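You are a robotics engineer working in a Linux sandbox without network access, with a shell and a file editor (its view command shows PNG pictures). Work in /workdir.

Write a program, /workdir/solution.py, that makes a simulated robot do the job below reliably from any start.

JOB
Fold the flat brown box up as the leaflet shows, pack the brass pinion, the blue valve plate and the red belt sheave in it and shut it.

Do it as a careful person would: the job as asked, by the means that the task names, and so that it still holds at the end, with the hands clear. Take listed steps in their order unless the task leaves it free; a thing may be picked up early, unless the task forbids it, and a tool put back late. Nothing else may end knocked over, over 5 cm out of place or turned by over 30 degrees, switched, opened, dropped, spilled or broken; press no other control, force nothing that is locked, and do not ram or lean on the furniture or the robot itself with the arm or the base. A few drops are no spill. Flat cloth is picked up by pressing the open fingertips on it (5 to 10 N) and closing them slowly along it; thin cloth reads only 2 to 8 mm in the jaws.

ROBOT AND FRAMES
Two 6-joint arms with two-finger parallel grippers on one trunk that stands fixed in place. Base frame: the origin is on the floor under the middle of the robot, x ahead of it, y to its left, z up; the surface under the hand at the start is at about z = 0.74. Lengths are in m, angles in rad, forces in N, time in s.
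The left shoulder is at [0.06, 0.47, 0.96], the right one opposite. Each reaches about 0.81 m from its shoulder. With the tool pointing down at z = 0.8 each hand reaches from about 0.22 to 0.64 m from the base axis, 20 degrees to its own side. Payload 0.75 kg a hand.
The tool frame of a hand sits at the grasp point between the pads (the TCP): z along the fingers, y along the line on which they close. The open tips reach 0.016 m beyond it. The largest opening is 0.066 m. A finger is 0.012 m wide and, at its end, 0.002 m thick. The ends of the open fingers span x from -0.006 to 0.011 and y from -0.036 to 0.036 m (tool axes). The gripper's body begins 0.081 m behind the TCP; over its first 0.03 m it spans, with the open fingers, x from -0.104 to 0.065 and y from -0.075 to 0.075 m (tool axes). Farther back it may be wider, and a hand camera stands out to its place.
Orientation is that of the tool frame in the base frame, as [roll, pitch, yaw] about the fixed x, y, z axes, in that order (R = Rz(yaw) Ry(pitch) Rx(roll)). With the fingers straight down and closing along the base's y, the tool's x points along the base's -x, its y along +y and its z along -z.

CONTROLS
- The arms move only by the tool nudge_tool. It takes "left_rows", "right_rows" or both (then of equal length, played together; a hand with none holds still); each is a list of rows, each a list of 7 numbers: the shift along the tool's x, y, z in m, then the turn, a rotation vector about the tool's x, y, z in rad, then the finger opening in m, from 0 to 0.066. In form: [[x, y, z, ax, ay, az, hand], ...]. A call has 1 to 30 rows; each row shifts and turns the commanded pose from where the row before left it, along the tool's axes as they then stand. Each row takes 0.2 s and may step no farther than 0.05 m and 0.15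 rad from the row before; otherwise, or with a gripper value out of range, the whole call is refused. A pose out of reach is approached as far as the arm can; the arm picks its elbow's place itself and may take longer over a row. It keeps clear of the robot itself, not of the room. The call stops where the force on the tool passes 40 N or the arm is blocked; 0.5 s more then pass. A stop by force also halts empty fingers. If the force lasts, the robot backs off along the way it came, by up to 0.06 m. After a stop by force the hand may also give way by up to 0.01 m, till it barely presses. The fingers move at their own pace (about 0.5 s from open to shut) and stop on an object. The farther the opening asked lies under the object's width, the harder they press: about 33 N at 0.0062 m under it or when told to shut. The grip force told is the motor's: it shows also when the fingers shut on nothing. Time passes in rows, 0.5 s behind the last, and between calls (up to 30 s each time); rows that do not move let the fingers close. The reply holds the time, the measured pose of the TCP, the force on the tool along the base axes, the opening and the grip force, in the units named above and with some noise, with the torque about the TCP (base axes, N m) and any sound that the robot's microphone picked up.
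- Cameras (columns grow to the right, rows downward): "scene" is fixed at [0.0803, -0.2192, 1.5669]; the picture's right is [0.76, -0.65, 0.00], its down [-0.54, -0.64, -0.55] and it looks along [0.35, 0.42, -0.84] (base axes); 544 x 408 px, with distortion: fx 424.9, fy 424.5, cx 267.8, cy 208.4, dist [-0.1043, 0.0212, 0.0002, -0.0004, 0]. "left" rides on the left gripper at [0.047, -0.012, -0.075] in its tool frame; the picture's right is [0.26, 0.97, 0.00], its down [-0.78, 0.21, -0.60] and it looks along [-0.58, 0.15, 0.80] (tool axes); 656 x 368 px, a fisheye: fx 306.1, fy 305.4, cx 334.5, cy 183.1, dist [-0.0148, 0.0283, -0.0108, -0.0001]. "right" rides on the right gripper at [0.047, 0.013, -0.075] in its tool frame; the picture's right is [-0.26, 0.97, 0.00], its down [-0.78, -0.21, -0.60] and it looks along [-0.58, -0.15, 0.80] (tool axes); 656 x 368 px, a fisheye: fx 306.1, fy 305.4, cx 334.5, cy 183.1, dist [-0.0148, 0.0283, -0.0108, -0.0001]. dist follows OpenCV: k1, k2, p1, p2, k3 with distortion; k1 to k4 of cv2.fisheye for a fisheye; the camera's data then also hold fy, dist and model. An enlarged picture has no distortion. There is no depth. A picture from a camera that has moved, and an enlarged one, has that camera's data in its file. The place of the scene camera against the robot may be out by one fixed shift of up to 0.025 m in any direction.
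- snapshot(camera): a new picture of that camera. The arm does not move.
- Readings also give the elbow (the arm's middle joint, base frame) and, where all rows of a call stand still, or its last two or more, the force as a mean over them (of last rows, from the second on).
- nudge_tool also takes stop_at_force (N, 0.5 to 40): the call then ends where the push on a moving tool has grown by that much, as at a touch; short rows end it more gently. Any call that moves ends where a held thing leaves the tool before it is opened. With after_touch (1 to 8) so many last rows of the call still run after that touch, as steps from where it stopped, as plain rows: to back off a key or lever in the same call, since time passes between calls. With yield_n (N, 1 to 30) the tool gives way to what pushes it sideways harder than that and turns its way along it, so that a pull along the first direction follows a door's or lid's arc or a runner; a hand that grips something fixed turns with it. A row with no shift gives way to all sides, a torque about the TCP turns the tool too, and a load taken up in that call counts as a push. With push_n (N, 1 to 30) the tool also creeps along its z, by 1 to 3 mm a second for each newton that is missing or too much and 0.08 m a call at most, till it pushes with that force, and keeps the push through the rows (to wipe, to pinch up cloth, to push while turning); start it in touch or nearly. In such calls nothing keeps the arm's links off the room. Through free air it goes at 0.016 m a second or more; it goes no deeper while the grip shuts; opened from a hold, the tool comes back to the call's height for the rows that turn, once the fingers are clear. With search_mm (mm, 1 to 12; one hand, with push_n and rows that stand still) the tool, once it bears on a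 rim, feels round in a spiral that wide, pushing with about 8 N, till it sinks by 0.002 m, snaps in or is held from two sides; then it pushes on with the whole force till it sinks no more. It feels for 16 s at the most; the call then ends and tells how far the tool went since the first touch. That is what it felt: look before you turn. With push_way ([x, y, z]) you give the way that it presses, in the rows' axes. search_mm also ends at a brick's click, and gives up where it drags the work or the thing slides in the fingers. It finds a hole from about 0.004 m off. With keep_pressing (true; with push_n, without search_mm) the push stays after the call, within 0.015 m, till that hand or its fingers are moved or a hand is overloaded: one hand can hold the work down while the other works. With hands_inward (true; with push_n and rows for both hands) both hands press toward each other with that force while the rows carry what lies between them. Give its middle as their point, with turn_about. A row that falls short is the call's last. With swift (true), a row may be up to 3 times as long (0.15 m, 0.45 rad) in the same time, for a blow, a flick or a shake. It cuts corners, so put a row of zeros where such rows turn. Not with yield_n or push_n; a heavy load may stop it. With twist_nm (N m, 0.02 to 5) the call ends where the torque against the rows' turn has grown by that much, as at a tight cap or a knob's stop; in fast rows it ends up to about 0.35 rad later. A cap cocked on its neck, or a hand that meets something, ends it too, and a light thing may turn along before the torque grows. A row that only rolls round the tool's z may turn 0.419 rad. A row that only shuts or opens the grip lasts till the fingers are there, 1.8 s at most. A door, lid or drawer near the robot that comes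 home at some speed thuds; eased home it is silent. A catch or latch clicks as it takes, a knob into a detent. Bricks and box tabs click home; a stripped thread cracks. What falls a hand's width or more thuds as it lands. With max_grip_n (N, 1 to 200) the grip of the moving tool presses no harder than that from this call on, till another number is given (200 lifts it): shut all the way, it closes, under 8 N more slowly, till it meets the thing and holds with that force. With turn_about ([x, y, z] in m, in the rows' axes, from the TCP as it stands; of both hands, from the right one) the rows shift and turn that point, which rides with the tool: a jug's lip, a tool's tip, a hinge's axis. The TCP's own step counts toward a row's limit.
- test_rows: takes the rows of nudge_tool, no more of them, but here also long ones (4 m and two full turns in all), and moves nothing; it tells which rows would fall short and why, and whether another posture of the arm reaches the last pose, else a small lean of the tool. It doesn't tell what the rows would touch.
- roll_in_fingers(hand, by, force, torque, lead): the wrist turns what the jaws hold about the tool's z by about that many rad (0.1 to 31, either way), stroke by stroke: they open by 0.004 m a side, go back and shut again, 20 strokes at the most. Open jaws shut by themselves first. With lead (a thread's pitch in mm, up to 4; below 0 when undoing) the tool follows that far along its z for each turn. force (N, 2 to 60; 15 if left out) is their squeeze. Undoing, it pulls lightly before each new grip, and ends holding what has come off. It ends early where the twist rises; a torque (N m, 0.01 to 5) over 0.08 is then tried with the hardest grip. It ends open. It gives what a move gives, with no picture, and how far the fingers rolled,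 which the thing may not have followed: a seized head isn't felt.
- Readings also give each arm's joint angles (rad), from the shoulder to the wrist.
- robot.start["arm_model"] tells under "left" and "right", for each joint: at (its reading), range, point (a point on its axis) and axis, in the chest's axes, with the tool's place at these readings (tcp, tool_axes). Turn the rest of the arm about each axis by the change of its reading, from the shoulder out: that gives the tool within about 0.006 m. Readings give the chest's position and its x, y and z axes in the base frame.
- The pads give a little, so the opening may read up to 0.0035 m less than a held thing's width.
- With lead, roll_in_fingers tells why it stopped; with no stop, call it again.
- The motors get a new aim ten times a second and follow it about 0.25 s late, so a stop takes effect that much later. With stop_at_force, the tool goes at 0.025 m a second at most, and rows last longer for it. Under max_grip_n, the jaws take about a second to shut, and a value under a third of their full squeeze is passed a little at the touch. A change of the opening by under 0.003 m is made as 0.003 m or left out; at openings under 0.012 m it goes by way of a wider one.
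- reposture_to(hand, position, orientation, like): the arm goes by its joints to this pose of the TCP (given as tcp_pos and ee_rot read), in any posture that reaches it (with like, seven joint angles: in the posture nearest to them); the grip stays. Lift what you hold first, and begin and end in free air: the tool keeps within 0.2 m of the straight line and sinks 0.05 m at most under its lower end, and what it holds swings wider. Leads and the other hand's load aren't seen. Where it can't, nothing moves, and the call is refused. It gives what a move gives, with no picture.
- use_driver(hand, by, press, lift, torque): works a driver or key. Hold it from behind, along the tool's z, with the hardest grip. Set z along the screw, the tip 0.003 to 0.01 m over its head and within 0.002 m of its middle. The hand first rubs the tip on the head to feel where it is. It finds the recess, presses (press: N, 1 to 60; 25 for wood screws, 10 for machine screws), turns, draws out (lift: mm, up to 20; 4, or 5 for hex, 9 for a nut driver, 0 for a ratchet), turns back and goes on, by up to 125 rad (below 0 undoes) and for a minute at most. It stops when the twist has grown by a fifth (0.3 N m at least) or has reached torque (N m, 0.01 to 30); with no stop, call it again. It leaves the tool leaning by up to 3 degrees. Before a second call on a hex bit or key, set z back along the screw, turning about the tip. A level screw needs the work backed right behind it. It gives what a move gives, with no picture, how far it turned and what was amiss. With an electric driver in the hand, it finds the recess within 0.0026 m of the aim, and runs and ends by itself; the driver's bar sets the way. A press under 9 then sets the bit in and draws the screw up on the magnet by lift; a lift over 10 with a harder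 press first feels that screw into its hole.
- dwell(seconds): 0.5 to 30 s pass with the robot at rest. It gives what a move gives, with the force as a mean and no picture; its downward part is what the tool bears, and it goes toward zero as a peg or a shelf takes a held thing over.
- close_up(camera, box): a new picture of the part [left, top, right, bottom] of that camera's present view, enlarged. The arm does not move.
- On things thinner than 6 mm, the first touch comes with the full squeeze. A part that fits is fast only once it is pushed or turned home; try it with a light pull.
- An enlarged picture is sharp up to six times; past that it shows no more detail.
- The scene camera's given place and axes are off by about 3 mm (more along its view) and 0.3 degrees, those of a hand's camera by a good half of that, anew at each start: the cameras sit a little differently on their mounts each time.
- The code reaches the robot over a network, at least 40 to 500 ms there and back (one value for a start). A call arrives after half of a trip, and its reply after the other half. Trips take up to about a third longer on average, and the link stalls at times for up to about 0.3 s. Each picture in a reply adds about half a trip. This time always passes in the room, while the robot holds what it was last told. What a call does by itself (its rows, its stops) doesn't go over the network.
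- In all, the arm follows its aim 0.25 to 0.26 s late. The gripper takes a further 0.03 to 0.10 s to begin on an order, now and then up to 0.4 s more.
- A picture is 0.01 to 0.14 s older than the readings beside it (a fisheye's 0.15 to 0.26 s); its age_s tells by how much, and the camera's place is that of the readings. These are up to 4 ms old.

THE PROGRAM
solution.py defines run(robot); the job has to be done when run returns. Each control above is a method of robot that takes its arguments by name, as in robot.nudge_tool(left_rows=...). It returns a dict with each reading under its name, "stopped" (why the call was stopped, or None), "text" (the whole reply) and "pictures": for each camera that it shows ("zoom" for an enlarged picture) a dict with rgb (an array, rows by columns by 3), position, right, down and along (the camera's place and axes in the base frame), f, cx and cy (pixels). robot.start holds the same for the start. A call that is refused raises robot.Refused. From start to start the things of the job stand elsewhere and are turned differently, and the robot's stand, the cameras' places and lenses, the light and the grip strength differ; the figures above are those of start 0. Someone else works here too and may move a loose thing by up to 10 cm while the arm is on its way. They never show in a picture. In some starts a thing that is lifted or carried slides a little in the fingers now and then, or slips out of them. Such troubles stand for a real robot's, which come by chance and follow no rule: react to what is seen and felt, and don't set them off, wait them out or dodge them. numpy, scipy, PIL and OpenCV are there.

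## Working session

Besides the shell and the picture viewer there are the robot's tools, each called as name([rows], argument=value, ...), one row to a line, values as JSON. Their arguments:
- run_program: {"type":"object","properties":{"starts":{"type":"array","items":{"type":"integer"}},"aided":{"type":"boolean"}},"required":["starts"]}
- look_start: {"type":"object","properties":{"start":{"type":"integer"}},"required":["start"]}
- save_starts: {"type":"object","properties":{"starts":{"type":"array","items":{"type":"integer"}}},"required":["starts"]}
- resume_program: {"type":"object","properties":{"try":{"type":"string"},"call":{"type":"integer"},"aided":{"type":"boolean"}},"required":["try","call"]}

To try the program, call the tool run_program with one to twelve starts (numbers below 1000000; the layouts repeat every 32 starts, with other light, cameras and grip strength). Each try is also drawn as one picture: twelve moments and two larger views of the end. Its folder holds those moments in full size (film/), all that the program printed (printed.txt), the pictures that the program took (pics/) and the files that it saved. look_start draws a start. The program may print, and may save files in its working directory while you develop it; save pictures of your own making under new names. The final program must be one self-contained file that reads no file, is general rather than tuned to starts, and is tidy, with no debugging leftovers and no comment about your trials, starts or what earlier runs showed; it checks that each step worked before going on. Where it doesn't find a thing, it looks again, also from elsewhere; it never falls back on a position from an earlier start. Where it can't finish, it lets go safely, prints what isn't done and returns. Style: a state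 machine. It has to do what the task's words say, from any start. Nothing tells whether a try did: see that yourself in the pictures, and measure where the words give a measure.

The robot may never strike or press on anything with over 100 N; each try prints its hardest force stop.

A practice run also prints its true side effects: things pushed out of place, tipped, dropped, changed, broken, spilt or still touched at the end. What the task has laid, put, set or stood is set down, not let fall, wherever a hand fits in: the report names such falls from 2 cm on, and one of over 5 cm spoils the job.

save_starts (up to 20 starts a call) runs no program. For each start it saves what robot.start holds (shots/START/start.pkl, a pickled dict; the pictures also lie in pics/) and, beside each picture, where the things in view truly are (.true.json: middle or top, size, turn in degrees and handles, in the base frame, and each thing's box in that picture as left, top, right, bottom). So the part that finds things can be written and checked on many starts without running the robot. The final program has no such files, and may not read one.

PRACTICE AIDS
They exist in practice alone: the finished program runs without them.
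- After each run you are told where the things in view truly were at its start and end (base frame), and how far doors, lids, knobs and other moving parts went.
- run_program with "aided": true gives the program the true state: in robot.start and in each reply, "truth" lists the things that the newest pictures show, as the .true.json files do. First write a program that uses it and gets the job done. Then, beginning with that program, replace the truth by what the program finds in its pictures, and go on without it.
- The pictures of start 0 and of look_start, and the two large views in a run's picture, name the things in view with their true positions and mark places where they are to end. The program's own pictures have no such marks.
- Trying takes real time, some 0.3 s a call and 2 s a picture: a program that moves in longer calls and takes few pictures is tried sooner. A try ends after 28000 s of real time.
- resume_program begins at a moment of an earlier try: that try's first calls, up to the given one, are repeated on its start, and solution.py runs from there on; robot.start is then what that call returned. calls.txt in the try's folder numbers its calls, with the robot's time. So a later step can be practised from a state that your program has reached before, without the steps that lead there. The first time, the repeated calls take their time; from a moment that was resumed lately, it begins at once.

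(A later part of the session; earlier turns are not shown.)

```bash
cd /workdir; cat dev/50_job.py
```

```text
# The job

DOWN = np.diag([-1.0, 1.0, -1.0])
SAFE = TABLE + 0.08
KEPT = 0.645  # the share of a further bend that a crease keeps
SIDES = {1: "far", -1: "near"}
FRONT = ("front wall", "wall top", "inner wall")
FRONT_SHAPES = [dict(zip(FRONT, angles)) for angles in (
    (0, 0, 0), (1, 16, 1), (20, 20, 5), (45, 20, 5), (48, 45, 15), (50, 50, 42), (90, 88, 91))]
EAR_LEANS = {("far", "back"): (-5, -24, 180), ("near", "back"): (2, -20, 180),
             ("far", "front"): (3, 32, 0), ("near", "front"): (0, 22, 0)}


def sweep(crease, low, high):
    """Guesses at one crease."""
    return [{crease: angle} for angle in np.arange(low, high + 1, 3.0)]


def finger_corners(axes, outward, opening, depth):
    """The corners of the finger on the outward side, from its tip up to that height over the tool's point."""
    side, corners = np.sign(axes[:, 1] @ outward), []
    for a in (1, -1):
        for thickness, flare in ((0.0, 0.087), (0.0015, 0.42)):
            end, edge = axes @ [0.0055 * a, side * (opening / 2 + thickness), 0], axes @ [0.36 * a, side * flare, -1]
            corners += [end, end + edge * (depth - end[2]) / edge[2]]
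    return np.array(corners)


class Hands:
    """Looking, travelling and the ways of handling card that all steps share."""

    def __init__(self, robot):
        self.robot, self.arms = robot, Arms(robot)
        self.left, self.right = self.arms.both
        self.tracker = Tracker(self.arms)
        self.scene = View(robot.start["pictures"]["scene"], "scene")
        self.parts = parts()

    @property
    def box(self):
        return self.tracker.box

    def view(self, arm=None):
        camera = arm.name if arm else "scene"
        view = View(self.robot.snapshot(camera=camera)["pictures"][camera], camera, arm)
        view.correct(self.tracker.mount[camera])
        return view

    def overview(self, middle, size):
        """An enlarged picture of the scene camera round a point."""
        whole = self.scene
        whole.correct(self.tracker.mount["scene"])
        limits = np.array(whole.rgb.shape[1::-1]) - 1
        half = size * whole.picture["f"] / np.linalg.norm(middle - whole.eye) * np.array([4 / 3, 1])
        half = np.minimum(half, limits / 2)
        centre = np.clip(whole.project(middle), half, limits - half)
        frame = [int(x) for x in (*(centre - half), *(centre + half))]
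        view = View(self.robot.close_up(camera="scene", box=frame)["pictures"]["zoom"], "scene")
        view.correct(self.tracker.mount["scene"])
        return view

    def look(self, mm=3.0, degrees=2.0, folds=(), calibrating=False):
        """Finds the box anew with all cameras. Folds holds lists of guesses at the creases that may have moved."""
        self.arms.play()
        tracker, angles = self.tracker, self.box.angle
        views = [self.overview(self.box.at(0, 50, 20), 0.22 + mm / 300), self.view(self.left), self.view(self.right)]
        for guesses in folds:
            tracker.expect({crease: angles[crease] for crease in guesses[0]}, 6)
        self.misfit = tracker.misfit(views)  #dev
        lost = not calibrating and (mm > 15 or tracker.misfit(views) > 0.12)
        if lost:
            tracker.relocate(views, folds[0] if folds else [])
        for _ in range(2):
            before = self.box.origin.copy()
            tracker.loosen(mm, degrees)
            for guesses in folds:
                apart = [sum(abs(guess[crease] - angles[crease]) for crease in guess) for guess in guesses]
                tracker.expect(guesses[np.argmax(tracker.scan(views, guesses) - apart)], 6)
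            self.fits = [tracker.update(view, calibrating) for view in views]
            if not folds or (not lost and np.linalg.norm(self.box.origin - before) < 0.004):
                break
        return views

    def tool(self, toward_u, toward_v, closing):
        """Tool axes that lean by so many degrees from straight down; closing is a heading on the box."""
        along = self.box.way(np.tan(np.radians(toward_u)), np.tan(np.radians(toward_v)), -1)
        return tool_axes(along, self.box.way(cos(closing), sin(closing), 0))

    @staticmethod
    def upright(arm, point, roll):
        """Tool axes that lean away from the shoulder no more than it takes to reach the point."""
        heading = np.arctan2(*(point - arm.shoulder)[1::-1])
        for lean in np.arange(0, 50, 0.5):
            axes = rz(heading) @ ry(-np.radians(lean)) @ DOWN @ rz(np.radians(roll))
            if np.linalg.norm(point - (HAND + TIP[2]) * axes[:, 2] - arm.shoulder) < 0.555:
                break
        return axes

    @staticmethod
    def rise(arm, height=SAFE):
        if arm.last.force.any():
            arm.line(force=np.zeros(3), rows=2)
        tip = arm.target[0]
        if tip[2] < height:
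            arm.line([tip[0], tip[1], height], pace=0.025)

    def hover(self, arm, tip, axes, opening, height=SAFE):
        """Travels to a place over this one."""
        self.rise(arm, height)
        arm.swing(np.array([tip[0], tip[1], max(height, tip[2])]), axes, opening)

    @staticmethod
    def land(arm, tip, force):
        """Comes down until the lowest corner of the fingertips bears on the point's level."""
        tip = tip + UP * 0.0055 * abs(arm.target[1][2, 0])
        if arm.target[0][2] > tip[2] + 0.02:
            arm.line(tip + 0.02 * UP, pace=0.025)
        arm.line(tip, pace=0.007)
        arm.line(force=-force * UP, rows=2 + int(force / 10))

    def pin(self, arm, u, v, axes, force=25.0, w=3):
        """Holds the card down with the shut fingertips."""
        self.hover(arm, self.box.at(u, v, w), axes, 0.0)
        self.arms.level()
        self.land(arm, self.box.at(u, v, w - 1), force)

    def drag(self, goal, *arms):
        """Slides the box under the hands that pin it."""
        box = self.box
        spots = [box.local(arm.target[0]) for arm in arms]
        rows = 2 + int(max(np.linalg.norm(goal.at(*spot) - box.at(*spot)) for spot in spots) / 0.012)
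        for arm, spot in zip(arms, spots):
            arm.line(force=arm.last.force + 0.35 * abs(arm.last.force[2]) * unit(goal.at(*spot) - box.at(*spot) + 1e-9))
        turn = wrap(goal.yaw - box.yaw)
        for share in np.arange(1, rows + 1) / rows:
            between = Box(*(box.origin + (goal.origin - box.origin) * share)[:2], box.yaw + turn * share)
            for arm, spot in zip(arms, spots):
                tip = between.at(*spot)
                arm.line(tip, self.upright(arm, tip, -90 * arm.side) if len(arms) > 1 else None, pace=0.03)
        for arm in arms:
            arm.wait(1)
            arm.line(force=arm.last.force * UP)
        self.arms.play()
        box.axes = goal.axes
        box.origin = box.origin + np.mean([arm.pose[0] - box.at(*spot) for arm, spot in zip(arms, spots)], 0) * (1, 1, 0)

    def shift(self, arm, x, y):
        """Slides the box there under the one hand that pins it."""
        if np.linalg.norm(self.box.origin[:2] - (x, y)) > 0.012:
            self.drag(Box(x, y, self.box.yaw), arm)

    def check_hold(self, arm, folds=()):
        """Looks whether the fingertips have kept their place on the card."""
        self.arms.play()
        spot = self.box.local(arm.pose[0])
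        self.look(8, 3, folds)
        if np.linalg.norm((self.box.local(arm.pose[0]) - spot)[:2]) > 20:
            raise Trouble("the fingertips have slid on the card")

    def line_up(self, x, y):
        """Slides and turns the box under both hands until it lies there, square to the robot."""
        goal = Box(x, y, -0.02)
        for _ in range(5):
            if np.linalg.norm(self.box.origin - goal.origin) < 0.02 and abs(self.box.yaw) < 0.06:
                return
            back = 190 if self.box.at(0, 190, 0)[0] > 0.29 else 70
            front = -150 if self.box.angle["front wall"] + self.box.angle["wall top"] < 10 else -30
            points = {self.left: self.box.at(0, back, 2), self.right: self.box.at(0, front, 2)}
            arms = [arm for arm in points if np.linalg.norm(points[arm] - arm.shoulder) < 0.72]
            if not arms:
                break
            for arm in arms:
                self.hover(arm, points[arm], self.upright(arm, points[arm], -90 * arm.side), 0.0)
            self.arms.level()
            for arm in arms:
                self.land(arm, points[arm], 18)
            before = self.box.origin.copy()
            self.look()
            if np.linalg.norm(self.box.origin - before) < 0.02:
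                self.drag(goal if len(arms) > 1 else Box(x, y, self.box.yaw), *arms)
            for arm in arms:
                self.rise(arm)
            self.look(20, 5)
        raise Trouble("the box does not slide into place")

    def straighten(self):
        if abs(self.box.yaw) > 0.16:
            self.line_up(0.39, 0.06)

    def stand_by(self, *arms):
        """Takes hands off the work and to their own side."""
        for arm in arms:
            with suppress(OutOfReach):
                self.rise(arm, TABLE + 0.12)
            point = np.array([0.38, 0.06 + 0.28 * arm.side, TABLE + 0.2])
            arm.swing(point, rz(-arm.side * 1.5) @ DOWN, OPEN)


class Flap:
    """A panel whose neighbour lies flat, and the finger that works on it from outside."""

    def __init__(self, box, name, along, width, axes, opening):
        _, pivot, axis, _ = PANELS[name]
        self.name, self.width, self.axes, self.opening = name, width / 1000, axes, opening
        self.crease = box.at(*(np.array(pivot) + along * np.abs(axis)), 1.5)
        self.out = box.way(axis[1] * -1, axis[0], 0)
        self.finger = axes[:, 1] * np.sign(axes[:, 1] @ self.out) * opening / 2

    def spoke(self, degrees):
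        return self.out * cos(degrees) + UP * sin(degrees)

    def tip(self, degrees, radius, under=HALF):
        """Where the tool is when its outer finger is at the panel's outer face."""
        return self.crease + radius * self.spoke(degrees) - under * self.spoke(degrees + 90) - self.finger


class Card(Hands):
    """Raising and bending panels."""

    def raise_edge(self, arm, holder, flap, push, top):
        """Lifts a flat panel's edge by friction."""
        start = flap.tip(0, flap.width + 0.006)
        self.land(arm, start, 4)
        drop = arm.target[0] - start
        self.arms.level()
        holder.line(force=holder.last.force + 0.5 * push * flap.out, rows=4)
        arm.line(flap.tip(0, flap.width) + drop, force=-push * flap.out - 5 * UP, rows=4)
        arm.wait(1)
        self.probe('pushed')  #dev
        arm.line(force=-push * flap.out, rows=2)
        for degrees in np.linspace(0, top, 2 + int(np.radians(top) * flap.width / 0.0025))[1:]:
            lift = min(1, degrees / 16) * 0.25 / flap.width * flap.spoke(degrees + 90)
            press = push * np.interp(degrees, (26, 38), (1, 0.8)) * flap.spoke(0.85 * degrees)
            arm.line(flap.tip(degrees, flap.width) + drop, force=lift - press)
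        arm.wait(1)
        self.probe('lifted')  #dev

    def let_down(self, arm, holder, flap):
        """Draws the finger back from a raised edge."""
        self.arms.level()
        holder.line(force=holder.last.force * UP, rows=2)
        arm.line(force=np.zeros(3), rows=2)
        tip = arm.target[0]
        reach = (flap.tip(0, flap.width + 0.012) - tip) @ flap.out
        arm.line(tip + reach * flap.out + 0.008 * UP, pace=0.015)

    def bend(self, arm, flap, peak, moment):
        """Gets behind a raised panel, bends it that far and waits for the crease to set."""
        now, radius = self.box.angle[flap.name], flap.width - 0.011
        drop = UP * 0.0055 * abs(flap.axes[2, 0])
        under = UP * np.clip(flap.width * sin(now), 0.003, 0.009)
        outside = flap.tip(now, flap.width) + drop - under + (0.010 + 0.01 * (now > 45)) * flap.out
        arm.line(outside + under + 0.02 * UP, flap.axes, flap.opening, pace=0.025)
        arm.line(outside, pace=0.012)
        arm.line(flap.tip(now, flap.width) + drop - under, force=-6 * flap.out * (now < 30), rows=3)
        for degrees in np.arange(now + 6, 61, 6):
            push = 0.7 * moment / flap.width * flap.spoke(degrees + 90) - 5 * cos(1.5 * degrees) * flap.spoke(degrees)
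            arm.line(flap.tip(degrees, flap.width) + drop - under, force=push)
        self.probe('60')  #dev
        for degrees in np.linspace(max(now, 66), peak, int(peak / 6) - 9):
            push = np.interp(degrees, (66, 160), (0.6, 1)) * moment / radius * flap.spoke(degrees + 90)
            arm.line(flap.tip(degrees, radius) + drop * np.interp(degrees, (90, 130), (0, 1)), force=push)
        for _ in range(4):
            arm.wait(2)
            self.arms.play()
            short = -arm.miss @ flap.spoke(peak + 90)
            self.probe(f'short {short*1000:.1f}')  #dev
            if short < 0.001:
                arm.line(force=arm.last.force * (0.8 if short < 0 else 1))
                break
            arm.line(force=arm.last.force + min(3, 0.3 + 500 * short) * flap.spoke(peak + 90), rows=2)
        arm.wait(16)
        self.probe('peak')  #dev
        arm.line(force=np.zeros(3), rows=3)
        arm.line(arm.target[0] * (1, 1, 0) + (flap.crease[2] + flap.width + 0.012) * UP + 0.012 * flap.out, pace=0.008)
        self.rise(arm)

    def fold_up(self, name, width, lifting, bending, least, goal, moment):
        """The left hand folds a panel until it stays up. Lifting and bending tell where and how the hand does each."""
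        arm, holder = self.left, self.right
        peak = (goal + 10) / KEPT

        def flap(along, lean, opening):
            return Flap(self.box, name, along, width, self.tool(*lean), opening)

        for _ in range(6):
            if self.box.angle[name] >= least:
                return
            if self.box.angle[name] < 7:
                arm.line(flap(*lifting).tip(0, width / 1000 + 0.009) + 0.02 * UP, flap(*lifting).axes, OPEN, pace=0.025)
                self.raise_edge(arm, holder, flap(*lifting), 14, 35)
                self.let_down(arm, holder, flap(*lifting))
                self.box.angle[name] = 16
                self.look(folds=[sweep(name, 0, 60)])
                continue
            self.bend(arm, flap(*bending), peak, moment)
            ears = [ear for ear in CREASES if PANELS[ear][0] == name]
            self.box.angle.update({name: goal, **dict.fromkeys(ears, -20)})
            self.look(folds=[sweep(name, 0, 120)] + [sweep(ear, -60, 30) for ear in ears])
            if self.box.angle[name] > goal - 25:
                peak = min(172, peak + (goal - self.box.angle[name]) / KEPT)
        raise Trouble(f"the {name} does not stay up")


class Folding(Card):
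    """From the blank to the tray."""

    def fold_side(self, sign):
        lean = (-11 * sign, -22 if sign > 0 else -12, 180 + 10 * sign)
        self.straighten()
        if sign < 0:
            self.hover(self.left, self.box.at(0, 110, 0), self.tool(*lean), OPEN)
        self.pin(self.right, -40 if sign > 0 else 30, -20, self.tool(6, 32, 0))
        self.shift(self.right, 0.385 if sign > 0 else 0.425, 0.085)
        self.hover(self.left, self.box.at(112 * sign, 5, 0), self.tool(*lean), OPEN)
        self.check_hold(self.right)
        self.fold_up(SIDES[sign] + " side", 45, (5, lean, OPEN), (50, lean, OPEN), 83, 88, 0.24)

    def fold_ear(self, arm, name, axes, peak):
        """Sweeps one fingertip round the corner with the ear before it; low at first, or the side would tip in."""
        side, (_, v), _, outline = PANELS[name]
        u, opening = PANELS[side][1][0], 0.036
        radius = (max(abs(corner[1] - v) for corner in outline) - 15) / 1000

        def place(degrees, clear=0.0):
            along = self.box.way(-np.sign(u) * sin(degrees), np.sign(v) * cos(degrees), 0)
            inward = self.box.way(-np.sign(u) * cos(degrees), -np.sign(v) * sin(degrees), 0)
            height = np.interp(degrees, (60, 110), (13, 26))
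            corners = finger_corners(axes, self.box.way(u, 0, 0), opening, (42 - height) / 1000)
            tip = self.box.at(u, v, height) + (radius - corners[::2].mean(0) @ along) * along
            return tip - (max(corners @ inward) + HALF + clear) * inward, inward

        first = min(self.box.angle[name], 0) - 8
        self.hover(arm, place(first, 0.005)[0], axes, opening)
        arm.line(place(first, 0.005)[0], pace=0.015)
        for degrees in np.linspace(first, peak, 20):
            tip, inward = place(degrees)
            arm.line(tip, force=np.interp(degrees, (first, first + 30, 150), (0, 1.5, 2.5)) * inward)
        arm.wait(12)
        self.probe('ear')  #dev
        for degrees in np.linspace(peak - 15, 70, 4):
            arm.line(place(degrees)[0], force=np.zeros(3))
        self.tracker.expect({name: 90, side: self.box.angle[side] - 4}, 5)

    def fold_ears(self, end):
        arm, holder = (self.left, self.right) if end == "back" else (self.right, self.left)
        ears = [f"{side} {end} ear" for side in ("near", "far")]

        def step_back():
            self.hover(arm, self.box.at(0, 130 * arm.side, 0), self.tool(*EAR_LEANS["near", end]), 0.036)

        self.straighten()
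        step_back()
        if end == "back":
            self.pin(holder, 0, -35, self.tool(0, 32, 0))
            self.shift(holder, 0.40, 0.08)
        else:
            self.pin(holder, 0, 35, self.tool(0, -30, 180))
            self.shift(holder, 0.385, 0.015)
        for _ in range(6):
            step_back()
            self.check_hold(holder, [sweep(ear, -45, 90) for ear in ears])
            out = [ear for ear in ears if self.box.angle[ear] < 30]
            self.tracker.expect({ear: 90 for ear in ears if ear not in out}, 2)
            if not out:
                return
            side = out[0].split()[0]
            self.fold_ear(arm, out[0], self.tool(*EAR_LEANS[side, end]), 170 if side == "far" else 162)
        raise Trouble(f"the {end} ears do not turn in")

    def square_side(self, arm, sign):
        """Pushes a side upright until its ears stand on the base."""
        axes, out, opening = self.tool(*EAR_LEANS[SIDES[sign], "front"]), self.box.way(sign, 0, 0), 0.036
        finger = axes[:, 1] * np.sign(axes[:, 1] @ out) * opening / 2
        outside, against = (self.box.at(sign * u, -40, 38) - finger for u in (109, 93))
        self.hover(arm, outside, axes, opening)
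        arm.line(outside, pace=0.015)
        arm.line(against, force=-3 * out, rows=4)
        arm.wait(3)
        self.probe('square')  #dev
        arm.line((outside + against) / 2, force=np.zeros(3), rows=2)
        self.rise(arm)
        self.tracker.expect({SIDES[sign] + " side": 89}, 3)

    def front_spot(self, wall, top, inner, radius):
        """Where a point of the inner wall's outer face is at these angles: mm inside the wall's crease and over it."""
        folded = self.box.copy({"front wall": wall, "wall top": top, "inner wall": inner})
        return folded.local(folded.on("inner wall", 0, -128.2 - radius, -1.5))[1:] + (76.5, -1.5)

    def kink_front(self, arm, holder):
        """Lifts the inner wall's edge and pushes it on, so that the wall top takes a set."""
        flap = Flap(self.box, "front wall", 0, 96, arm.target[1], OPEN)
        self.raise_edge(arm, holder, flap, 14, 12)
        for angles in np.linspace((3, 12, 11), (1, 40, 14), 10)[1:]:
            a, b = self.front_spot(*angles, 44.3)
            arm.line(self.box.at(0, a - 76.5, b + 0.5) - flap.finger, force=-13 * flap.spoke(angles.sum() - 20))
        arm.wait(3)
        self.probe('kinked')  #dev
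        self.let_down(arm, holder, flap)
        self.tracker.expect(FRONT_SHAPES[1], 3)

    def at_front(self, arm, a, b, elevation, gap, push, shut=False, **how):
        """Moves the front fingertip a mm inside the front wall's crease and b mm over it."""
        centre = self.box.at(0, a - 76.5 - gap / 2 * sin(elevation), b + 1.5 - gap / 2 * cos(elevation))
        arm.line(centre, self.tool(0, 90 - elevation, 90), 0.0 if shut else gap / 1000, self.box.way(0, *push), **how)

    def raise_front(self, arm):
        """The front finger gets under the inner wall's edge and raises the wall against the ears."""
        go, now = partial(self.at_front, arm), np.array([self.box.angle[crease] for crease in FRONT])

        def behind(angles):
            edge, face = (self.front_spot(*angles, r) for r in (44.3, np.interp(sum(angles), (90, 120), (29, 22))))
            share = np.interp(sum(angles), (70, 100), (0, 1))
            return np.maximum((1 - share) * (edge + (1, -16)) + share * face, (-100, 3))

        a, b = behind(now)
        go(a - 15, b + 30, 58, 0, (0, 0))
        go(a - 11, b, 58, 0, (0, 0))
        go(a, b, 58, 0, (4, 0), rows=3)
        self.probe('under')  #dev
        for more in np.r_[2:9:2, np.arange(88 - now[0], 9, -5)[::-1]]:
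            angles = now + (more, min(14, 1.4 * more), min(7, 0.7 * more))
            tilt = max(70, sum(angles))
            go(*behind(angles), 58, np.interp(angles[0], (45, 88), (0, 66)), 4.5 * np.array([sin(tilt), cos(tilt)]))

    def raise_curled(self, arm):
        """The rear finger raises a wall that has sprung back, while the front finger keeps over the inner wall."""
        def go(wall, a, b, push):
            slope = np.interp(wall, (48, 88), (35, 58))
            tip = a - 24 * cos(wall) + 66 * sin(slope), b + 24 * sin(wall) + 66 * cos(slope)
            self.at_front(arm, *tip, slope, 66, (push, 0))

        first = self.box.angle["front wall"]
        go(first, -60, 40, 0)
        go(first, -45, 0, 0)
        arm.wait(1)
        for share in np.linspace(0, 1, 10):
            go(first + share * (90 - first), -1.5, 0, 8 * share)
            self.probe('c')  #dev

    def roll_over(self, arm):
        """The front finger rolls the inner wall over the ears; the rear finger keeps the front wall upright."""
        for turn in np.arange(145, self.box.angle["wall top"] + self.box.angle["inner wall"] + 23, -6.5)[::-1]:
            top = min(92, turn - 12)
            spot = self.front_spot(90, top, turn - top, np.interp(turn, (105, 140), (22, 29)))
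            elevation, rear = np.interp(turn, (80, 150), (58, 87)), np.interp(turn, (85, 100, 130), (-30, -12, -1.5))
            push = np.interp(turn, (35, 55, 120, 180), (6, 10, 10, 8)) * np.array([max(0, cos(turn)), -max(0.3, sin(turn))])
            self.at_front(arm, *spot, elevation, min(66, (spot[0] - rear) / sin(elevation)), push)
        self.probe('rolled')  #dev

    def seat_tabs(self, arm):
        """Pinches the double wall and rocks it, which lifts the tabs over the base and into their slots."""
        for _ in range(3):
            self.at_front(arm, 22.5, 9, 91, 24, (0, -2), rows=4)
            self.at_front(arm, 12, 9, 90, 14, (0, 0), shut=True, rows=5)
            self.at_front(arm, 9, 11, 79, 11, (0, 1), shut=True, rows=5)
            arm.wait(1)
            self.at_front(arm, 8.5, 9, 88, 10, (0, -3), shut=True, rows=4)
            self.arms.play()
            self.probe('seated')  #dev
            if arm.opening < 0.011:
                break
        thin = 0.006 < arm.opening < 0.011
        for _ in range(3 * thin):
            self.at_front(arm, 8.5, 9, 84, 10, (0, 0), shut=True, rows=3)
            self.at_front(arm, 8.5, 8, 97, 10, (0, -18), shut=True, rows=5)
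            arm.wait(1)
            arm.line(force=np.zeros(3), rows=2)
            self.at_front(arm, 11.5, 9, 94, 16, (0, 0), rows=2)
            self.at_front(arm, 11.5, 9, 84, 16, (0, 0), rows=2)
            self.arms.play()
            self.probe('pushed')  #dev
            if self.arms.clicks:
                break
        arm.line(opening=0.03 if thin else OPEN, force=np.zeros(3), rows=3)
        self.rise(arm, SAFE + 0.04)

    def lift_front(self, arm, holder):
        """Brings the inner wall's edge high enough for a finger to get under it."""
        lean = (8, 16, 80)
        self.hover(arm, self.box.at(0, -150, 100), self.tool(*lean), OPEN)
        self.look()
        for _ in range(5):
            if self.box.on("inner wall", 0, -172.5)[2] > TABLE + 0.009:
                return
            arm.line(self.box.at(0, -150, 30), self.tool(*lean))
            self.kink_front(arm, holder)
            self.look(folds=[sweep("wall top", 0, 60)])
        raise Trouble("the front wall's edge does not come up")

    def fold_front(self):
        arm, holder = self.right, self.left
        self.straighten()
        self.hover(arm, self.box.at(0, -130, 110), self.tool(*EAR_LEANS["near", "front"]), 0.036)
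        self.pin(holder, 0, 38, self.tool(0, -30, 180))
        self.shift(holder, 0.385, 0.055)
        self.check_hold(holder)
        if self.box.angle["front wall"] < 30:
            for sign in SIDES:
                self.square_side(arm, sign)
            self.lift_front(arm, holder)
        if self.box.angle["inner wall"] < 70:
            self.arms.clicks = 0
            (self.raise_front if self.box.angle["front wall"] < 30 else self.raise_curled)(arm)
            self.probe('upright')  #dev
            self.roll_over(arm)
        if not self.arms.clicks:
            self.seat_tabs(arm)
        self.look(folds=[FRONT_SHAPES[3:]])
        if self.box.angle["inner wall"] < 70:
            raise Trouble("the front wall has sprung back")
        self.tracker.expect(FRONT_SHAPES[-1], 1)
        self.pin(arm, 0, -71, self.tool(10, -2, 0), 20, 49)
        self.rise(arm)
        self.arms.play()
        self.probe('pressed')  #dev
        if not self.arms.clicks:
            raise Trouble("the front wall's tabs did not click home")
```

```bash
cd /workdir; cat dev/30_arm.py; cat dev/10_math.py; cat dev/harness.py dev/dbg.py
```

```text
# The arms. A pose is that of the point where the shut fingertips meet.

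UPPER_ARM, BEND, FOREARM, HAND = 0.30586, 0.1961, 0.300, 0.1997
TIP = np.array([0.0025, 0.0, 0.016])
OPEN = 0.066
LOWEST = np.array([-3.0, -1.75, 0.40, -3.0, -1.78, -3.0])
HIGHEST = np.array([3.0, 1.20, 3.00, 3.0, 2.14, 3.0])
STIFFNESS = np.array([73.0, 280.0, 215.0, 58.0, 85.0, 25.0])
FRICTION = np.array([4.7, 12.5, 8.0, 2.0, 1.5, 5.0]) / 1000
SAG = np.array([0.0, -8.0, 3.0, 0.0, -2.5, 0.0]) / 1000

Step = namedtuple("Step", "q opening force")


class OutOfReach(Trouble):
    pass


class Arm:
    """One arm: its kinematics, what is known of its errors, and the steps that it is to take next."""

    def __init__(self, name, reply):
        self.name = name
        self.side = 1 if name == "left" else -1
        self.shoulder = np.array([0.06, 0.47 * self.side, reply["chest position"][2]])
        self.signs = np.array([-1, 1, 1, -1, 1, -1.0]) if name == "left" else np.ones(6)
        self.offset, self.shift, self.bias = np.zeros(6), np.zeros(3), SAG.copy()
        self.read(reply)
        self.anchor(self.opening)

    def chain(self, q):
        """Fingertip pose and Jacobian of a faultless arm."""
        waist = rz(q[0])
        elbow = self.shoulder + waist @ ry(q[1] + BEND)[:, 2] * UPPER_ARM
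        forearm = waist @ ry(q[1] + q[2])
        wrist = elbow + forearm[:, 2] * FOREARM
        rolled = forearm @ rz(q[3])
        axes = rolled @ ry(q[4]) @ rz(q[5])
        tip = wrist + axes @ (TIP + HAND * UP)
        turns = np.array([UP, waist[:, 1], waist[:, 1], forearm[:, 2], rolled[:, 1], axes[:, 2]])
        points = np.array([self.shoulder, self.shoulder, elbow, wrist, wrist, wrist])
        return tip, axes, np.vstack([np.cross(turns, tip - points).T, turns.T])

    def place(self, q):
        """The true pose at these joint readings."""
        tip, axes, _ = self.chain(q + self.offset)
        return tip + self.shift, axes

    def solve(self, tip, axes, near):
        """The joint readings, nearest to those given, at which the true pose is this one."""
        d = tip - self.shift - axes @ (TIP + HAND * UP) - self.shoulder
        c = (d @ d - UPPER_ARM ** 2 - FOREARM ** 2) / (2 * UPPER_ARM * FOREARM)
        if abs(c) > 1:
            raise OutOfReach(f"the {self.name} arm does not reach {np.round(tip, 3)}")
        bend = np.arccos(c)
        q1 = np.arctan2(d[1], d[0])
        q2 = np.arctan2(np.hypot(d[0], d[1]), d[2]) - np.arctan2(FOREARM * np.sin(bend), UPPER_ARM + FOREARM * c) - BEND
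        m = (rz(q1) @ ry(q2 + bend + BEND)).T @ axes
        q4, q5, q6 = np.arctan2(m[1, 2], m[0, 2]), np.arccos(np.clip(m[2, 2], -1, 1)), np.arctan2(m[2, 1], -m[2, 0])
        both = wrap(np.array([[q1, q2, bend + BEND, q4, q5, q6],
                              [q1, q2, bend + BEND, q4 + np.pi, -q5, q6 + np.pi]]) - self.offset)
        q = min(both, key=lambda q: np.abs(q - near).sum())
        if (q < LOWEST).any() or (q > HIGHEST).any():
            raise OutOfReach(f"the {self.name} arm meets a joint limit at {np.round(tip, 3)}")
        return q

    def read(self, reply):
        """Blends the readings of the joints and of the tool into one set of joint angles."""
        joints = reply[self.name + "_joint angles"]
        q = np.array(joints[:2] + joints[3:]) * self.signs
        tip, axes, jacobian = self.chain(q)
        told = Rotation.from_euler("xyz", reply[self.name + "_ee_rot"]).as_matrix()
        miss = np.r_[reply[self.name + "_tcp_pos"] + axes @ TIP - tip, rotvec(told @ axes.T)]
        weight = 1 / np.array([0.0003] * 3 + [0.002] * 3)
        system = np.vstack([jacobian * weight[:, None], np.eye(6) / 0.0007])
        self.q = q + np.linalg.lstsq(system, np.r_[miss * weight, np.zeros(6)], rcond=None)[0]
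        self.opening = reply[self.name + "_gripper_width"]
        self.force = np.array(reply[self.name + "_contact_force"])

    def anchor(self, opening):
        """The robot's own aim now is the pose that it reads."""
        self.aim, self.way, self.steps = self.q.copy(), np.zeros(6), []
        self.done = Step(self.q.copy(), min(opening, OPEN), np.zeros(3))

    @property
    def last(self):
        return self.steps[-1] if self.steps else self.done

    @property
    def pose(self):
        return self.place(self.q)

    @property
    def target(self):
        return self.place(self.last.q)

    @property
    def miss(self):
        return self.pose[0] - self.place(self.done.q)[0]

    def line(self, tip=None, axes=None, opening=None, force=None, pace=0.02, rows=1):
        """Queues a straight move, pace m a row. The force is what the tool is to press with at its end."""
        first = self.last
        start, was = self.target
        tip, axes = start if tip is None else np.asarray(tip), was if axes is None else axes
        opening = first.opening if opening is None else opening
        force = first.force if force is None else np.asarray(force, float)
        turn = rotvec(was.T @ axes)
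        rows = max(rows, int(np.ceil(max(np.linalg.norm(tip - start), 0.25 * np.linalg.norm(turn)) / pace)))
        for share in np.arange(1, rows + 1) / rows:
            q = self.solve(start + (tip - start) * share, was @ rotation(turn * share), self.last.q)
            self.steps.append(Step(q, opening, first.force + (force - first.force) * share))

    def swing(self, tip, axes, opening=None):
        """Queues a move by the joints that eases to its end."""
        first = self.last
        q = self.solve(tip, axes, first.q * [1, 1, 1, 0.3, 0, 0.3] + [0, 0, 0, 0, 1, 0])
        probes = [self.chain(first.q + (q - first.q) * share) for share in np.linspace(0, 1, 9)]
        rows = 2 + int(8 * max(max(np.linalg.norm(b[0] - a[0]) / 0.042, np.linalg.norm(rotvec(a[1].T @ b[1])) / 0.13)
                               for a, b in zip(probes, probes[1:])))
        shares = np.cumsum(np.minimum(np.arange(rows, 0, -1) ** 2, 6))
        self.steps += [Step(first.q + (q - first.q) * share, first.opening if opening is None else opening, np.zeros(3))
                       for share in shares / shares[-1]]

    def wait(self, rows=1, opening=None):
        self.steps += [self.last if opening is None else self.last._replace(opening=opening)] * rows

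    def command(self, step):
        """The joint aims that bring the arm to a step against its friction, its sag and the load."""
        was, now = (s.q + self.chain(s.q)[2][:3].T @ s.force / STIFFNESS for s in (self.done, step))
        if step.force[2] < -15 and np.allclose(step.q, self.done.q, atol=1e-4):
            was = step.q
        self.way, self.done = np.clip(self.way + (now - was) / 0.001, -1, 1), step
        return now + self.bias + FRICTION * self.way

    def learn(self):
        """Takes note of how far from its aim a free arm has come to rest."""
        if not self.done.force.any() and self.target[0][2] > TABLE + 0.015 and np.linalg.norm(self.miss) < 0.012:
            self.bias = self.bias + 0.5 * (self.done.q - self.q)

    def row(self, aim, opening):
        (tip, axes, _), (new_tip, new_axes, _) = self.chain(self.aim), self.chain(aim)
        self.aim = aim
        shift = axes.T @ (new_tip - new_axes @ TIP - tip) + TIP
        return [*map(float, shift), *map(float, rotvec(axes.T @ new_axes)), float(np.clip(opening, 0, OPEN))]

    def parts(self, aim):
        """Into how many rows the way to this aim has to be cut."""
        (tip, axes, _), (new_tip, new_axes, _) = self.chain(self.aim), self.chain(aim)
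        return 1 + int(max(np.linalg.norm(new_tip - tip) / 0.045, np.linalg.norm(rotvec(axes.T @ new_axes)) / 0.14))


class Arms:
    """Plays the queued steps of both arms together."""

    def __init__(self, robot):
        self.robot, self.reply, self.clicks = robot, robot.start, 0
        self.left, self.right = self.both = Arm("left", robot.start), Arm("right", robot.start)

    def take(self, reply):
        self.reply = reply
        for arm in self.both:
            arm.read(reply)

    def level(self):
        """Lets the arm with fewer steps wait for the other."""
        longest = max(len(arm.steps) for arm in self.both)
        for arm in self.both:
            arm.wait(longest - len(arm.steps))

    def rows(self, plan):
        """One call's rows from the start of the plan, and for each row the entry of the plan that it leads to."""
        rows, entries = {arm.name + "_rows": [] for arm in self.both}, []
        for index, entry in enumerate(plan):
            parts = max(arm.parts(aim) for arm, (aim, _) in zip(self.both, entry))
            if len(entries) + parts > 30:
                break
            for left in range(parts, 0, -1):
                for arm, (aim, opening) in zip(self.both, entry):
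                    rows[arm.name + "_rows"].append(arm.row(arm.aim + (aim - arm.aim) / left, opening))
            entries += [index] * parts
        return rows, entries

    def play(self, carrying=False, **options):
        """Card that slips from between the fingers stops a call too; the move then goes on."""
        travelling = [arm for arm in self.both if np.abs(arm.last.q - arm.done.q).max() > 0.05 and not carrying]
        idle = [arm for arm in self.both if not arm.steps]
        self.level()
        plan = [[(arm.aim if arm in idle else arm.command(step), step.opening) for arm, step in zip(self.both, steps)]
                for steps in zip(self.left.steps, self.right.steps)]
        for arm in self.both:
            arm.steps = []
        slips = 0
        while plan:
            rows, entries = self.rows(plan)
            self.take(self.robot.nudge_tool(**rows, **options))
            barred = re.search(r".*(out of reach|would meet).*", self.reply["text"])
            stop = self.reply["stopped"] or (barred[0] if barred else "")
            self.clicks += str(self.reply.get("heard")).count("click")
            if not stop:
                plan = plan[entries[-1] + 1:]
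                continue
            row = re.search(r"row (\d+)", stop)
            plan = plan[entries[min(int(row[1]), len(entries)) - 1 if row else -1]:]
            if carrying or slips > 10 or "held thing" not in stop:
                for arm, (_, opening) in zip(self.both, plan[0]):
                    arm.anchor(opening)
                raise Trouble(f"a move was cut short: {stop}")
            self.halted(self.both, stop)  #dev
            slips += 1
            for arm in self.both:
                arm.aim = arm.q.copy()
        for arm in travelling:
            arm.learn()
"""Folds the flat mailer box, packs three parts in it and shuts it."""
import re
from collections import Counter, namedtuple
from contextlib import suppress
from enum import Enum
from functools import partial

import cv2
import numpy as np
from scipy.ndimage import map_coordinates
from scipy.spatial.transform import Rotation

TABLE = 0.74
UP = np.array([0.0, 0.0, 1.0])


class Trouble(Exception):
    """A step did not work out."""


def unit(v):
    v = np.asarray(v, float)
    return v / np.linalg.norm(v, axis=-1, keepdims=True)


def rotation(vector):
    return Rotation.from_rotvec(vector).as_matrix()


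def rotvec(matrix):
    return Rotation.from_matrix(matrix).as_rotvec()


def rz(a):
    c, s = np.cos(a), np.sin(a)
    return np.array([[c, -s, 0], [s, c, 0], [0, 0, 1.0]])


def ry(a):
    c, s = np.cos(a), np.sin(a)
    return np.array([[c, 0, s], [0, 1.0, 0], [-s, 0, c]])


def sin(degrees):
    return np.sin(np.radians(degrees))


def cos(degrees):
    return np.cos(np.radians(degrees))


def wrap(a):
    return (a + np.pi) % (2 * np.pi) - np.pi


def tool_axes(along, closing):
    """Tool orientation with the fingers along one direction, closing as nearly as may be along the other."""
    z = unit(along)
    y = unit(closing - z * np.dot(closing, z))
    return np.stack([np.cross(y, z), y, z], 1)


class Counted:
    angles={}; seen={}; things={}
    def __init__(s, robot, n=0): s._r=robot; s.start=robot.start; s.Refused=robot.Refused; s.n=n
    def __getattr__(s,k):
        f=getattr(s._r,k)
        def g(**kw):
            s.n+=1; r=f(**kw); s.angles.update(true_angles(r)); s.things.update(truth(r))
            if 'flat brown box' in truth(r): s.seen['truth']=r['truth']
            if 'clock' in r: s.seen['clock']=r['clock']
            if r.get('heard'): log('   HEARD',s.n,r['heard'])
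            return r
        return g
import builtins, time as _time
VERBOSE=False; STOP=None; _t0=_time.time()
def log(*a):
    with open('log.txt','a') as f: builtins.print(*a,file=f)
    if VERBOSE: builtins.print(*a)
def print(*a,**k):
    with open('log.txt','a') as f: builtins.print('!!',*a,file=f)
    builtins.print(*[str(x)[:170] for x in a])
class Stop(BaseException): pass
def save(job,name):
    job.arms.play()
    r=job.robot; rep=job.arms.reply; job.arms.reply={k:v for k,v in rep.items() if k!='pictures'}
    def flat(o): return {k:v for k,v in o.__dict__.items() if k not in ('robot','arms','left','right','both','tracker','box','scene','parts','views')}
    pickle.dump(dict(n=r.n,parts=[(p.place,p.yaw) for p in job.parts],scene={k:v for k,v in job.scene.picture.items() if k!='rgb'},job=flat(job),arms=flat(job.arms),tracker=flat(job.tracker),box=flat(job.box),angles=dict(r.angles),left={**flat(job.left),'done':tuple(job.left.done)},right={**flat(job.right),'done':tuple(job.right.done)}),open(f'state_{r.n}_{name}.pkl','wb'))
    log(f'## call {r.n} {name} real {_time.time()-_t0:.0f}')
def entered(job,state):
    save(job,state.name)
    if state.name==STOP: raise Stop
Hands.entered=entered; Hands.note=lambda s,*a: log('  ',*a)
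def begin(robot,state=None):
    C=Counted(robot)
    if state:
        import base64; S=pickle.loads(base64.b64decode(state)); C.n=S['n']; C.angles.update(S.get('angles',{}))
        C.start={**S['arms']['reply'],'pictures':{'scene':{**S['scene'],'rgb':np.zeros((408,544,3),np.uint8)}}}
    job=Job(C)
    if state:
        for k,o in dict(job=job,arms=job.arms,left=job.left,right=job.right,tracker=job.tracker,box=job.box).items(): o.__dict__.update(S[k])
        for a in job.arms.both: a.done=Step(*a.done)
        for p,x in zip(job.parts,S.get('parts',[])): p.place,p.yaw=x
    return job
def whole(robot,first='FIND'):
    j=begin(robot,STATE)
    try: j.run(State[first])
    except Stop: pass
    print(' '.join(f"{SHORT[c]}={j.robot.angles.get(c,0):.0f}" for c in CREASES),f'real {_time.time()-_t0:.0f}')
    return j
def rep(job,tag,*arms):
    log('  ',tag,tdiff(job.arms.reply),*[f"| {a.name[0]} {np.round(job.box.local(a.pose[0])).astype(int)} e{np.round(job.box.axes.T@(a.pose[0]-a.target[0])*1000).astype(int)} F{np.round(job.box.axes.T@a.force).astype(int)} g{a.opening*1000:.1f}".replace('  ',' ').replace('[ ','[') for a in arms])
def zoom(job,name,size=0.13,at=(0,0,20)):
    im=job.overview(job.box.at(*at),size).picture['rgb']; cv2.imwrite(f'z_{job.robot.n:03d}_{name}.png',np.asarray(im)[...,::-1])
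def err(job):
    r=job.robot.seen; B=truth(r).get('flat brown box'); b=job.box
    s=f"t={r.get('clock',0):.0f} "
    if B: s+=f"d{np.round((b.origin[:2]-B['centre'][:2])*1000).astype(int)}{np.degrees(b.yaw)-B['yaw']:.0f} @{B['centre'][:2]}{B['yaw']:.0f}"+(f" TILT{B['tilt']}" if B['tilt'] else '')
    else: s+=f"est@{np.round(b.origin[:2],3)}{np.degrees(b.yaw):.0f}"
    for c,a in b.angle.items():
        t=job.robot.angles.get(c,0); was=job.said.get(c,(0,0))
        if abs(a-was[1])>=2 or abs(t-was[0])>=2: s+=f" {SHORT[c]}={t:.0f}/{a:.0f}"+(f"({job.tracker.doubt(c):.0f})" if job.tracker.doubt(c)>2.5 else ''); job.said[c]=t,a
    return s
_look=Hands.look
def look(self,*a,**k):
    n=self.robot.n; views=_look(self,*a,**k)
    ims=[draw(self.tracker,v) for v in views]; ims=[cv2.resize(i,(int(i.shape[1]*400/i.shape[0]),400),interpolation=cv2.INTER_AREA) for i in ims]
    cv2.imwrite(f'd_{self.robot.n:03d}.jpg',np.hstack(ims)[...,::-1])
    if not isinstance(next(iter(self.__dict__.setdefault('said',{}).values()),()),tuple): self.said={}
    log(f'look {self.robot.n}',self.fits,f'm{self.misfit:.2f}',err(self)); return views
Hands.look=look
def probe(self,tag):
    if PROBE is True or str(tag).split()[0] in PROBE or not any(a.steps for a in self.arms.both):
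        self.arms.play(); rep(self,tag,*([a for a in self.arms.both if a.done.force[2]>-14 and a.target[0][2]<TABLE+0.19] or self.arms.both))
Hands.probe=probe; PROBE=[]
_told={}
def tdiff(r):
    B=truth(r).get('flat brown box',{}); now={SHORT[c]:round(a) for c,a in true_angles(r).items()}
    now={k:v for k,v in now.items() if abs(_told.get(k,0)-v)>=2}
    if B and (B['tilt'] or np.hypot(*np.subtract(B['centre'][:2],_told.get('xy',(0,0))))>0.0025): now['@']=f"{B['centre'][:2]}{B['yaw']:.0f}"+(f"T{B['tilt']}" if B['tilt'] else ''); _told['xy']=B['centre'][:2]
    _told.update(now); return ' '.join(f'{k}={v}' for k,v in now.items())
def halted(self,moving,stop): log('   HALT',stop[:40],[(a.name,np.round(a.force).tolist(),round(a.opening*1000,1)) for a in self.both])
Arms.halted=halted
def found(self,part,near,far):
    T=self.robot.things.get(part.name)
    def f(x): return f"{x[0]:.2f}"+('' if x[1] is None or x[0]<0.5 else f"{np.round((x[1][:2]-T['centre'][:2])*1000).astype(int)}"+('' if part.round else f"{(np.degrees(x[2])-T['yaw']+90)%180-90:.0f}") if T else f"{np.round(x[1][:2],3)}")
    self.__dict__.setdefault('ftxt',[]).append(f"{part.paint} {T['centre'][:2] if T else ''} {f(near)} {f(far)}")
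    if part is self.parts[-1]: log('  seen',self.robot.n,' | '.join(self.__dict__.pop('ftxt')))
Hands.found=found


import pickle
np.set_printoptions(precision=3, suppress=True, linewidth=200)
TN = {'far side':'right side','near side':'left side','far front ear':'right front ear','near front ear':'left front ear','far back ear':'right back ear','near back ear':'left back ear','far wing':'right lid wing','near wing':'left lid wing','flap':'lid flap'}
SHORT = dict(zip(CREASES,'fS nS fFE nFE fBE nBE FW WT IW BW L fW nW FL'.split()))
def truth(r): return {t['name'].replace('flat brown box ',''):t for t in r.get('truth',[])}
def true_angles(r):
    T=truth(r); return {c:T[TN.get(c,c)]['now'] for c in CREASES if TN.get(c,c) in T}
def tline(r,all=False):
    B=truth(r).get('flat brown box',{})
    return f"t={r['clock']:.0f} {B.get('centre')} y{B.get('yaw')} t{B.get('tilt')} "+' '.join(f"{SHORT[c]}={a:.0f}" for c,a in true_angles(r).items() if all or abs(a)>=0.5)
def draw(tr,view,name=None):
    im=np.ascontiguousarray(view.picture['rgb']).copy(); im=cv2.resize(im,None,fx=2,fy=2,interpolation=cv2.INTER_CUBIC)
    _,_,px,_,_=tr.outline(view)
    for p in px: cv2.circle(im,tuple(np.int32(np.clip((p*2+0.5)*4,-1e5,1e5))),4,(255,0,0),-1,cv2.LINE_AA,2)
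    if name: cv2.imwrite(name,im[...,::-1])
    return im
```

```bash
cd /workdir; for s in 1 9 10 13 12; do echo == $s; dev/out 085_start$s "## call .* SHUT" 220 | head -12; done; ls runs/085_start4 | head -40; tail -45 runs/085_start4/calls.txt | cut -c1-200
```

```text
== 1
## call 277 SHUT real 1475
look 281 [434, 578, 70] m0.02 t=584 d[0 2]-0 @[0.428, -0.109]1 WT=83/82 BW=3/3 L=4/4
   wall BW=3 FL=55 | r [-1 -73 29] e[-1 0 -1] F[1 -1 2] g8.5
look 286 [563, 484, 89] m0.03 t=594 d[-1  1]-0 @[0.397, -0.015]0 BW=4/1 L=4/7
look 290 [558, 518, 129] m0.02 t=600 d[-1  2]-0 @[0.397, -0.015]0 FL=55/52
   swung 63.1 WT=86 IW=93 BW=88 L=66 @=[0.397, -0.015]0 | l [-4 -15 95] e[-4 -2 -3] F[1 -2 4] g0.0 | r [-1 -124 142] e[-1 0 0] F[-7 -5 -1] g36.0
   in fBE=89 BW=86 L=82 FL=108 | l [-1 79 31] e[-1 0 -1] F[-4 10 0] g0.0 | r [0 -45 66] e[0 2 1] F[1 -3 4] g36.7
look 300 [552, 596, 436] m0.00 t=638 d[0 2]0 @[0.398, -0.015]0 fBE=89/91 WT=86/80 BW=87/87 L=93/89 FL=86/86(4)
   shut [     0.   -599.  -3418.  -6385.  -9355. -12286.]
!! The box is folded, packed and shut.
!! fS=89 nS=89 fFE=90 nFE=90 fBE=89 nBE=89 FW=89 WT=86 IW=93 BW=87 L=93 fW=92 nW=95 FL=86 real 1681
== 9
## call 277 SHUT real 1608
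look 281 [448, 638, 94] m0.01 t=653 d[ 0 -1]1 @[0.427, -0.109]-2 BW=3/3 L=4/4
   wall BW=3 L=4 FL=54 | r [0 -73 30] e[0 0 0] F[-1 -1 5] g8.5
look 286 [512, 520, 38] m0.02 t=664 d[0 3]-0 @[0.394, -0.013]0
look 290 [487, 515, 89] m0.03 t=673 d[1 2]-0 @[0.394, -0.013]0
   swung 63.2 BW=88 L=65 @=[0.394, -0.013]0 | l [-3 -15 94] e[-3 -2 -4] F[1 -1 4] g0.0 | r [ 0 -122 142] e[0 1 1] F[-5 -5 0] g36.1
   in nBE=89 BW=86 L=82 FL=108 | l [-1 77 31] e[-1 -2 -1] F[-1 7 -1] g0.0 | r [1 -47 65] e[1 0 0] F[1 -5 4] g36.8
look 300 [408, 656, 308] m0.00 t=713 d[0 0]0 @[0.395, -0.012]-1 nBE=89/91 WT=88/81 BW=87/89 L=93/89 FL=87/85(4)
   shut [     0.   -519.  -2385.  -4895.  -7481. -10008.]
!! The box is folded, packed and shut.
!! fS=91 nS=89 fFE=90 nFE=90 fBE=89 nBE=89 FW=89 WT=88 IW=92 BW=87 L=93 fW=95 nW=94 FL=87 real 1817
== 10
## call 283 SHUT real 1755
look 287 [499, 533, 78] m0.02 t=679 d[ 0 -5]-0 @[0.427, -0.104]1 BW=4/5 L=4/3
   wall IW=90 BW=4 L=4 FL=56 | r [-1 -74 30] e[-1 -1 0] F[-2 -1 3] g9.0
look 292 [551, 463, 78] m0.05 t=690 d[ 0 -3]-0 @[0.397, -0.011]0 BW=4/9 L=4/-2
look 296 [431, 473, 138] m0.03 t=698 d[ 0 -3]-0 @[0.397, -0.011]0 nFE=90/84 BW=4/6 L=4/2
   swung 62.6 BW=89 L=64 @=[0.397, -0.011]0 | l [-2 -13 94] e[-2 1 -4] F[1 -1 3] g0.0 | r [-1 -123 143] e[-1 1 1] F[-5 -5 0] g36.0
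   in fBE=89 nBE=89 BW=86 L=84 FL=100 | l [1 80 31] e[1 1 -1] F[-2 7 0] g0.0 | r [0 -46 64] e[0 1 -1] F[1 -5 4] g37.5
look 306 [518, 578, 432] m0.01 t=738 d[ 1 -5]-0 @[0.398, -0.012]0 fBE=89/91 BW=87/87 L=93/90 FL=86/88(4)
   shut [    0.  -176. -1797. -3585. -5392. -7166.]
!! The box is folded, packed and shut.
!! fS=91 nS=91 fFE=90 nFE=90 fBE=89 nBE=89 FW=89 WT=89 IW=90 BW=87 L=93 fW=96 nW=96 FL=86 real 1965
== 13
## call 277 SHUT real 1475
look 281 [434, 578, 70] m0.02 t=584 d[0 2]-0 @[0.428, -0.109]1 WT=83/82 BW=3/3 L=4/4
   wall BW=3 FL=55 | r [-1 -73 29] e[-1 0 -1] F[1 -1 2] g8.5
look 286 [563, 484, 89] m0.03 t=594 d[-1  1]-0 @[0.397, -0.015]0 BW=4/1 L=4/7
look 290 [558, 518, 129] m0.02 t=600 d[-1  2]-0 @[0.397, -0.015]0 FL=55/52
   swung 63.1 WT=86 IW=93 BW=88 L=66 @=[0.397, -0.015]0 | l [-4 -15 95] e[-4 -2 -3] F[1 -2 4] g0.0 | r [-1 -124 142] e[-1 0 0] F[-7 -5 -1] g36.0
   in fBE=89 BW=86 L=82 FL=108 | l [-1 79 31] e[-1 0 -1] F[-4 10 0] g0.0 | r [0 -45 66] e[0 2 1] F[1 -3 4] g36.7
look 300 [552, 596, 436] m0.00 t=638 d[0 2]0 @[0.398, -0.015]0 fBE=89/91 WT=86/80 BW=87/87 L=93/89 FL=86/86(4)
   shut [     0.   -599.  -3418.  -6385.  -9355. -12286.]
!! The box is folded, packed and shut.
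!! fS=89 nS=89 fFE=90 nFE=90 fBE=89 nBE=89 FW=89 WT=86 IW=93 BW=87 L=93 fW=92 nW=95 FL=86 real 1681
== 12
## call 295 SHUT real 1617
look 299 [363, 527, 77] m0.03 t=647 d[ 3 -4]-1 @[0.424, -0.105]1 BW=3/4 L=4/4
   wall IW=90 BW=3 L=4 FL=56 | r [1 -73 28] e[1 0 -2] F[1 -1 5] g8.9
look 304 [436, 468, 101] m0.05 t=662 d[ 4 -4]-1 @[0.389, -0.01]0 nFE=90/85 WT=90/81
look 308 [509, 463, 136] m0.02 t=669 d[ 4 -4]-1 @[0.389, -0.01]0
   swung 62.1 WT=90 BW=85 L=76 FL=31 @=[0.406, 0.032]1 | l [1 -14 96] e[1 -1 -2] F[1 -2 5] g0.0 | r [-1 -126 142] e[-1 -2 1] F[-6 -6 -1] g36.0
   in nBE=92 BW=91 L=87 FL=13 @=[0.419, 0.129]0 | l [12 70 53] e[12 -9 21] F[0 6 11] g0.0 | r [-11 -33 67] e[-11 14  1] F[2 3 2] g36.0
look 318 [87, 48, 101] m0.97 t=708 d[ -19 -107]1 @[0.421, 0.216]-14 fBE=89/94 BW=51/14(4) L=52/43(5) FL=37/87(4)
   shut [    0.  -426. -1875. -3281. -4753. -6235.]
!! Trying to shut the lid: the lid did not stay down
look 322 [509, 183, 385] m0.53 t=719 d[ 6 -3]-0 @[0.421, 0.216]-14 BW=51/63 L=52/40 FL=37/71
## call 322 SHUT real 1879
calls.txt
d_004.jpg
d_008.jpg
d_012.jpg
d_016.jpg
d_023.jpg
d_028.jpg
d_032.jpg
d_037.jpg
d_041.jpg
d_046.jpg
d_055.jpg
d_060.jpg
d_065.jpg
d_074.jpg
d_079.jpg
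d_084.jpg
d_089.jpg
d_095.jpg
d_100.jpg
d_105.jpg
d_109.jpg
d_114.jpg
d_119.jpg
d_128.jpg
d_134.jpg
d_139.jpg
d_143.jpg
d_149.jpg
d_156.jpg
d_160.jpg
d_190.jpg
d_195.jpg
d_201.jpg
d_205.jpg
d_212.jpg
d_216.jpg
d_221.jpg
d_226.jpg
d_230.jpg
247 508.7 s nudge_tool
248 512.8 s nudge_tool
249 515.0 s nudge_tool
250 515.1 s close_up
251 515.2 s snapshot
252 515.5 s snapshot
253 521.2 s nudge_tool
254 521.3 s close_up
255 521.5 s snapshot
256 521.7 s snapshot
257 530.0 s nudge_tool
258 534.7 s nudge_tool
259 534.8 s close_up
260 535.0 s snapshot
261 535.1 s snapshot
262 541.8 s nudge_tool
263 541.8 s close_up
264 542.0 s snapshot
265 542.2 s snapshot
266 550.0 s nudge_tool
267 556.6 s nudge_tool
268 561.0 s nudge_tool
269 567.7 s nudge_tool
270 570.6 s nudge_tool
271 577.2 s nudge_tool
272 579.2 s nudge_tool
273 579.3 s close_up
274 579.5 s snapshot
275 579.7 s snapshot
276 588.9 s nudge_tool
277 589.0 s close_up
278 589.2 s snapshot
279 589.4 s snapshot
280 599.1 s nudge_tool
281 599.2 s close_up
282 599.4 s snapshot
283 599.5 s snapshot
284 610.3 s nudge_tool
285 610.4 s close_up
286 610.5 s snapshot
287 610.7 s snapshot
288 620.9 s nudge_tool
289 621.0 s close_up
290 621.2 s snapshot
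291 621.4 s snapshot
```

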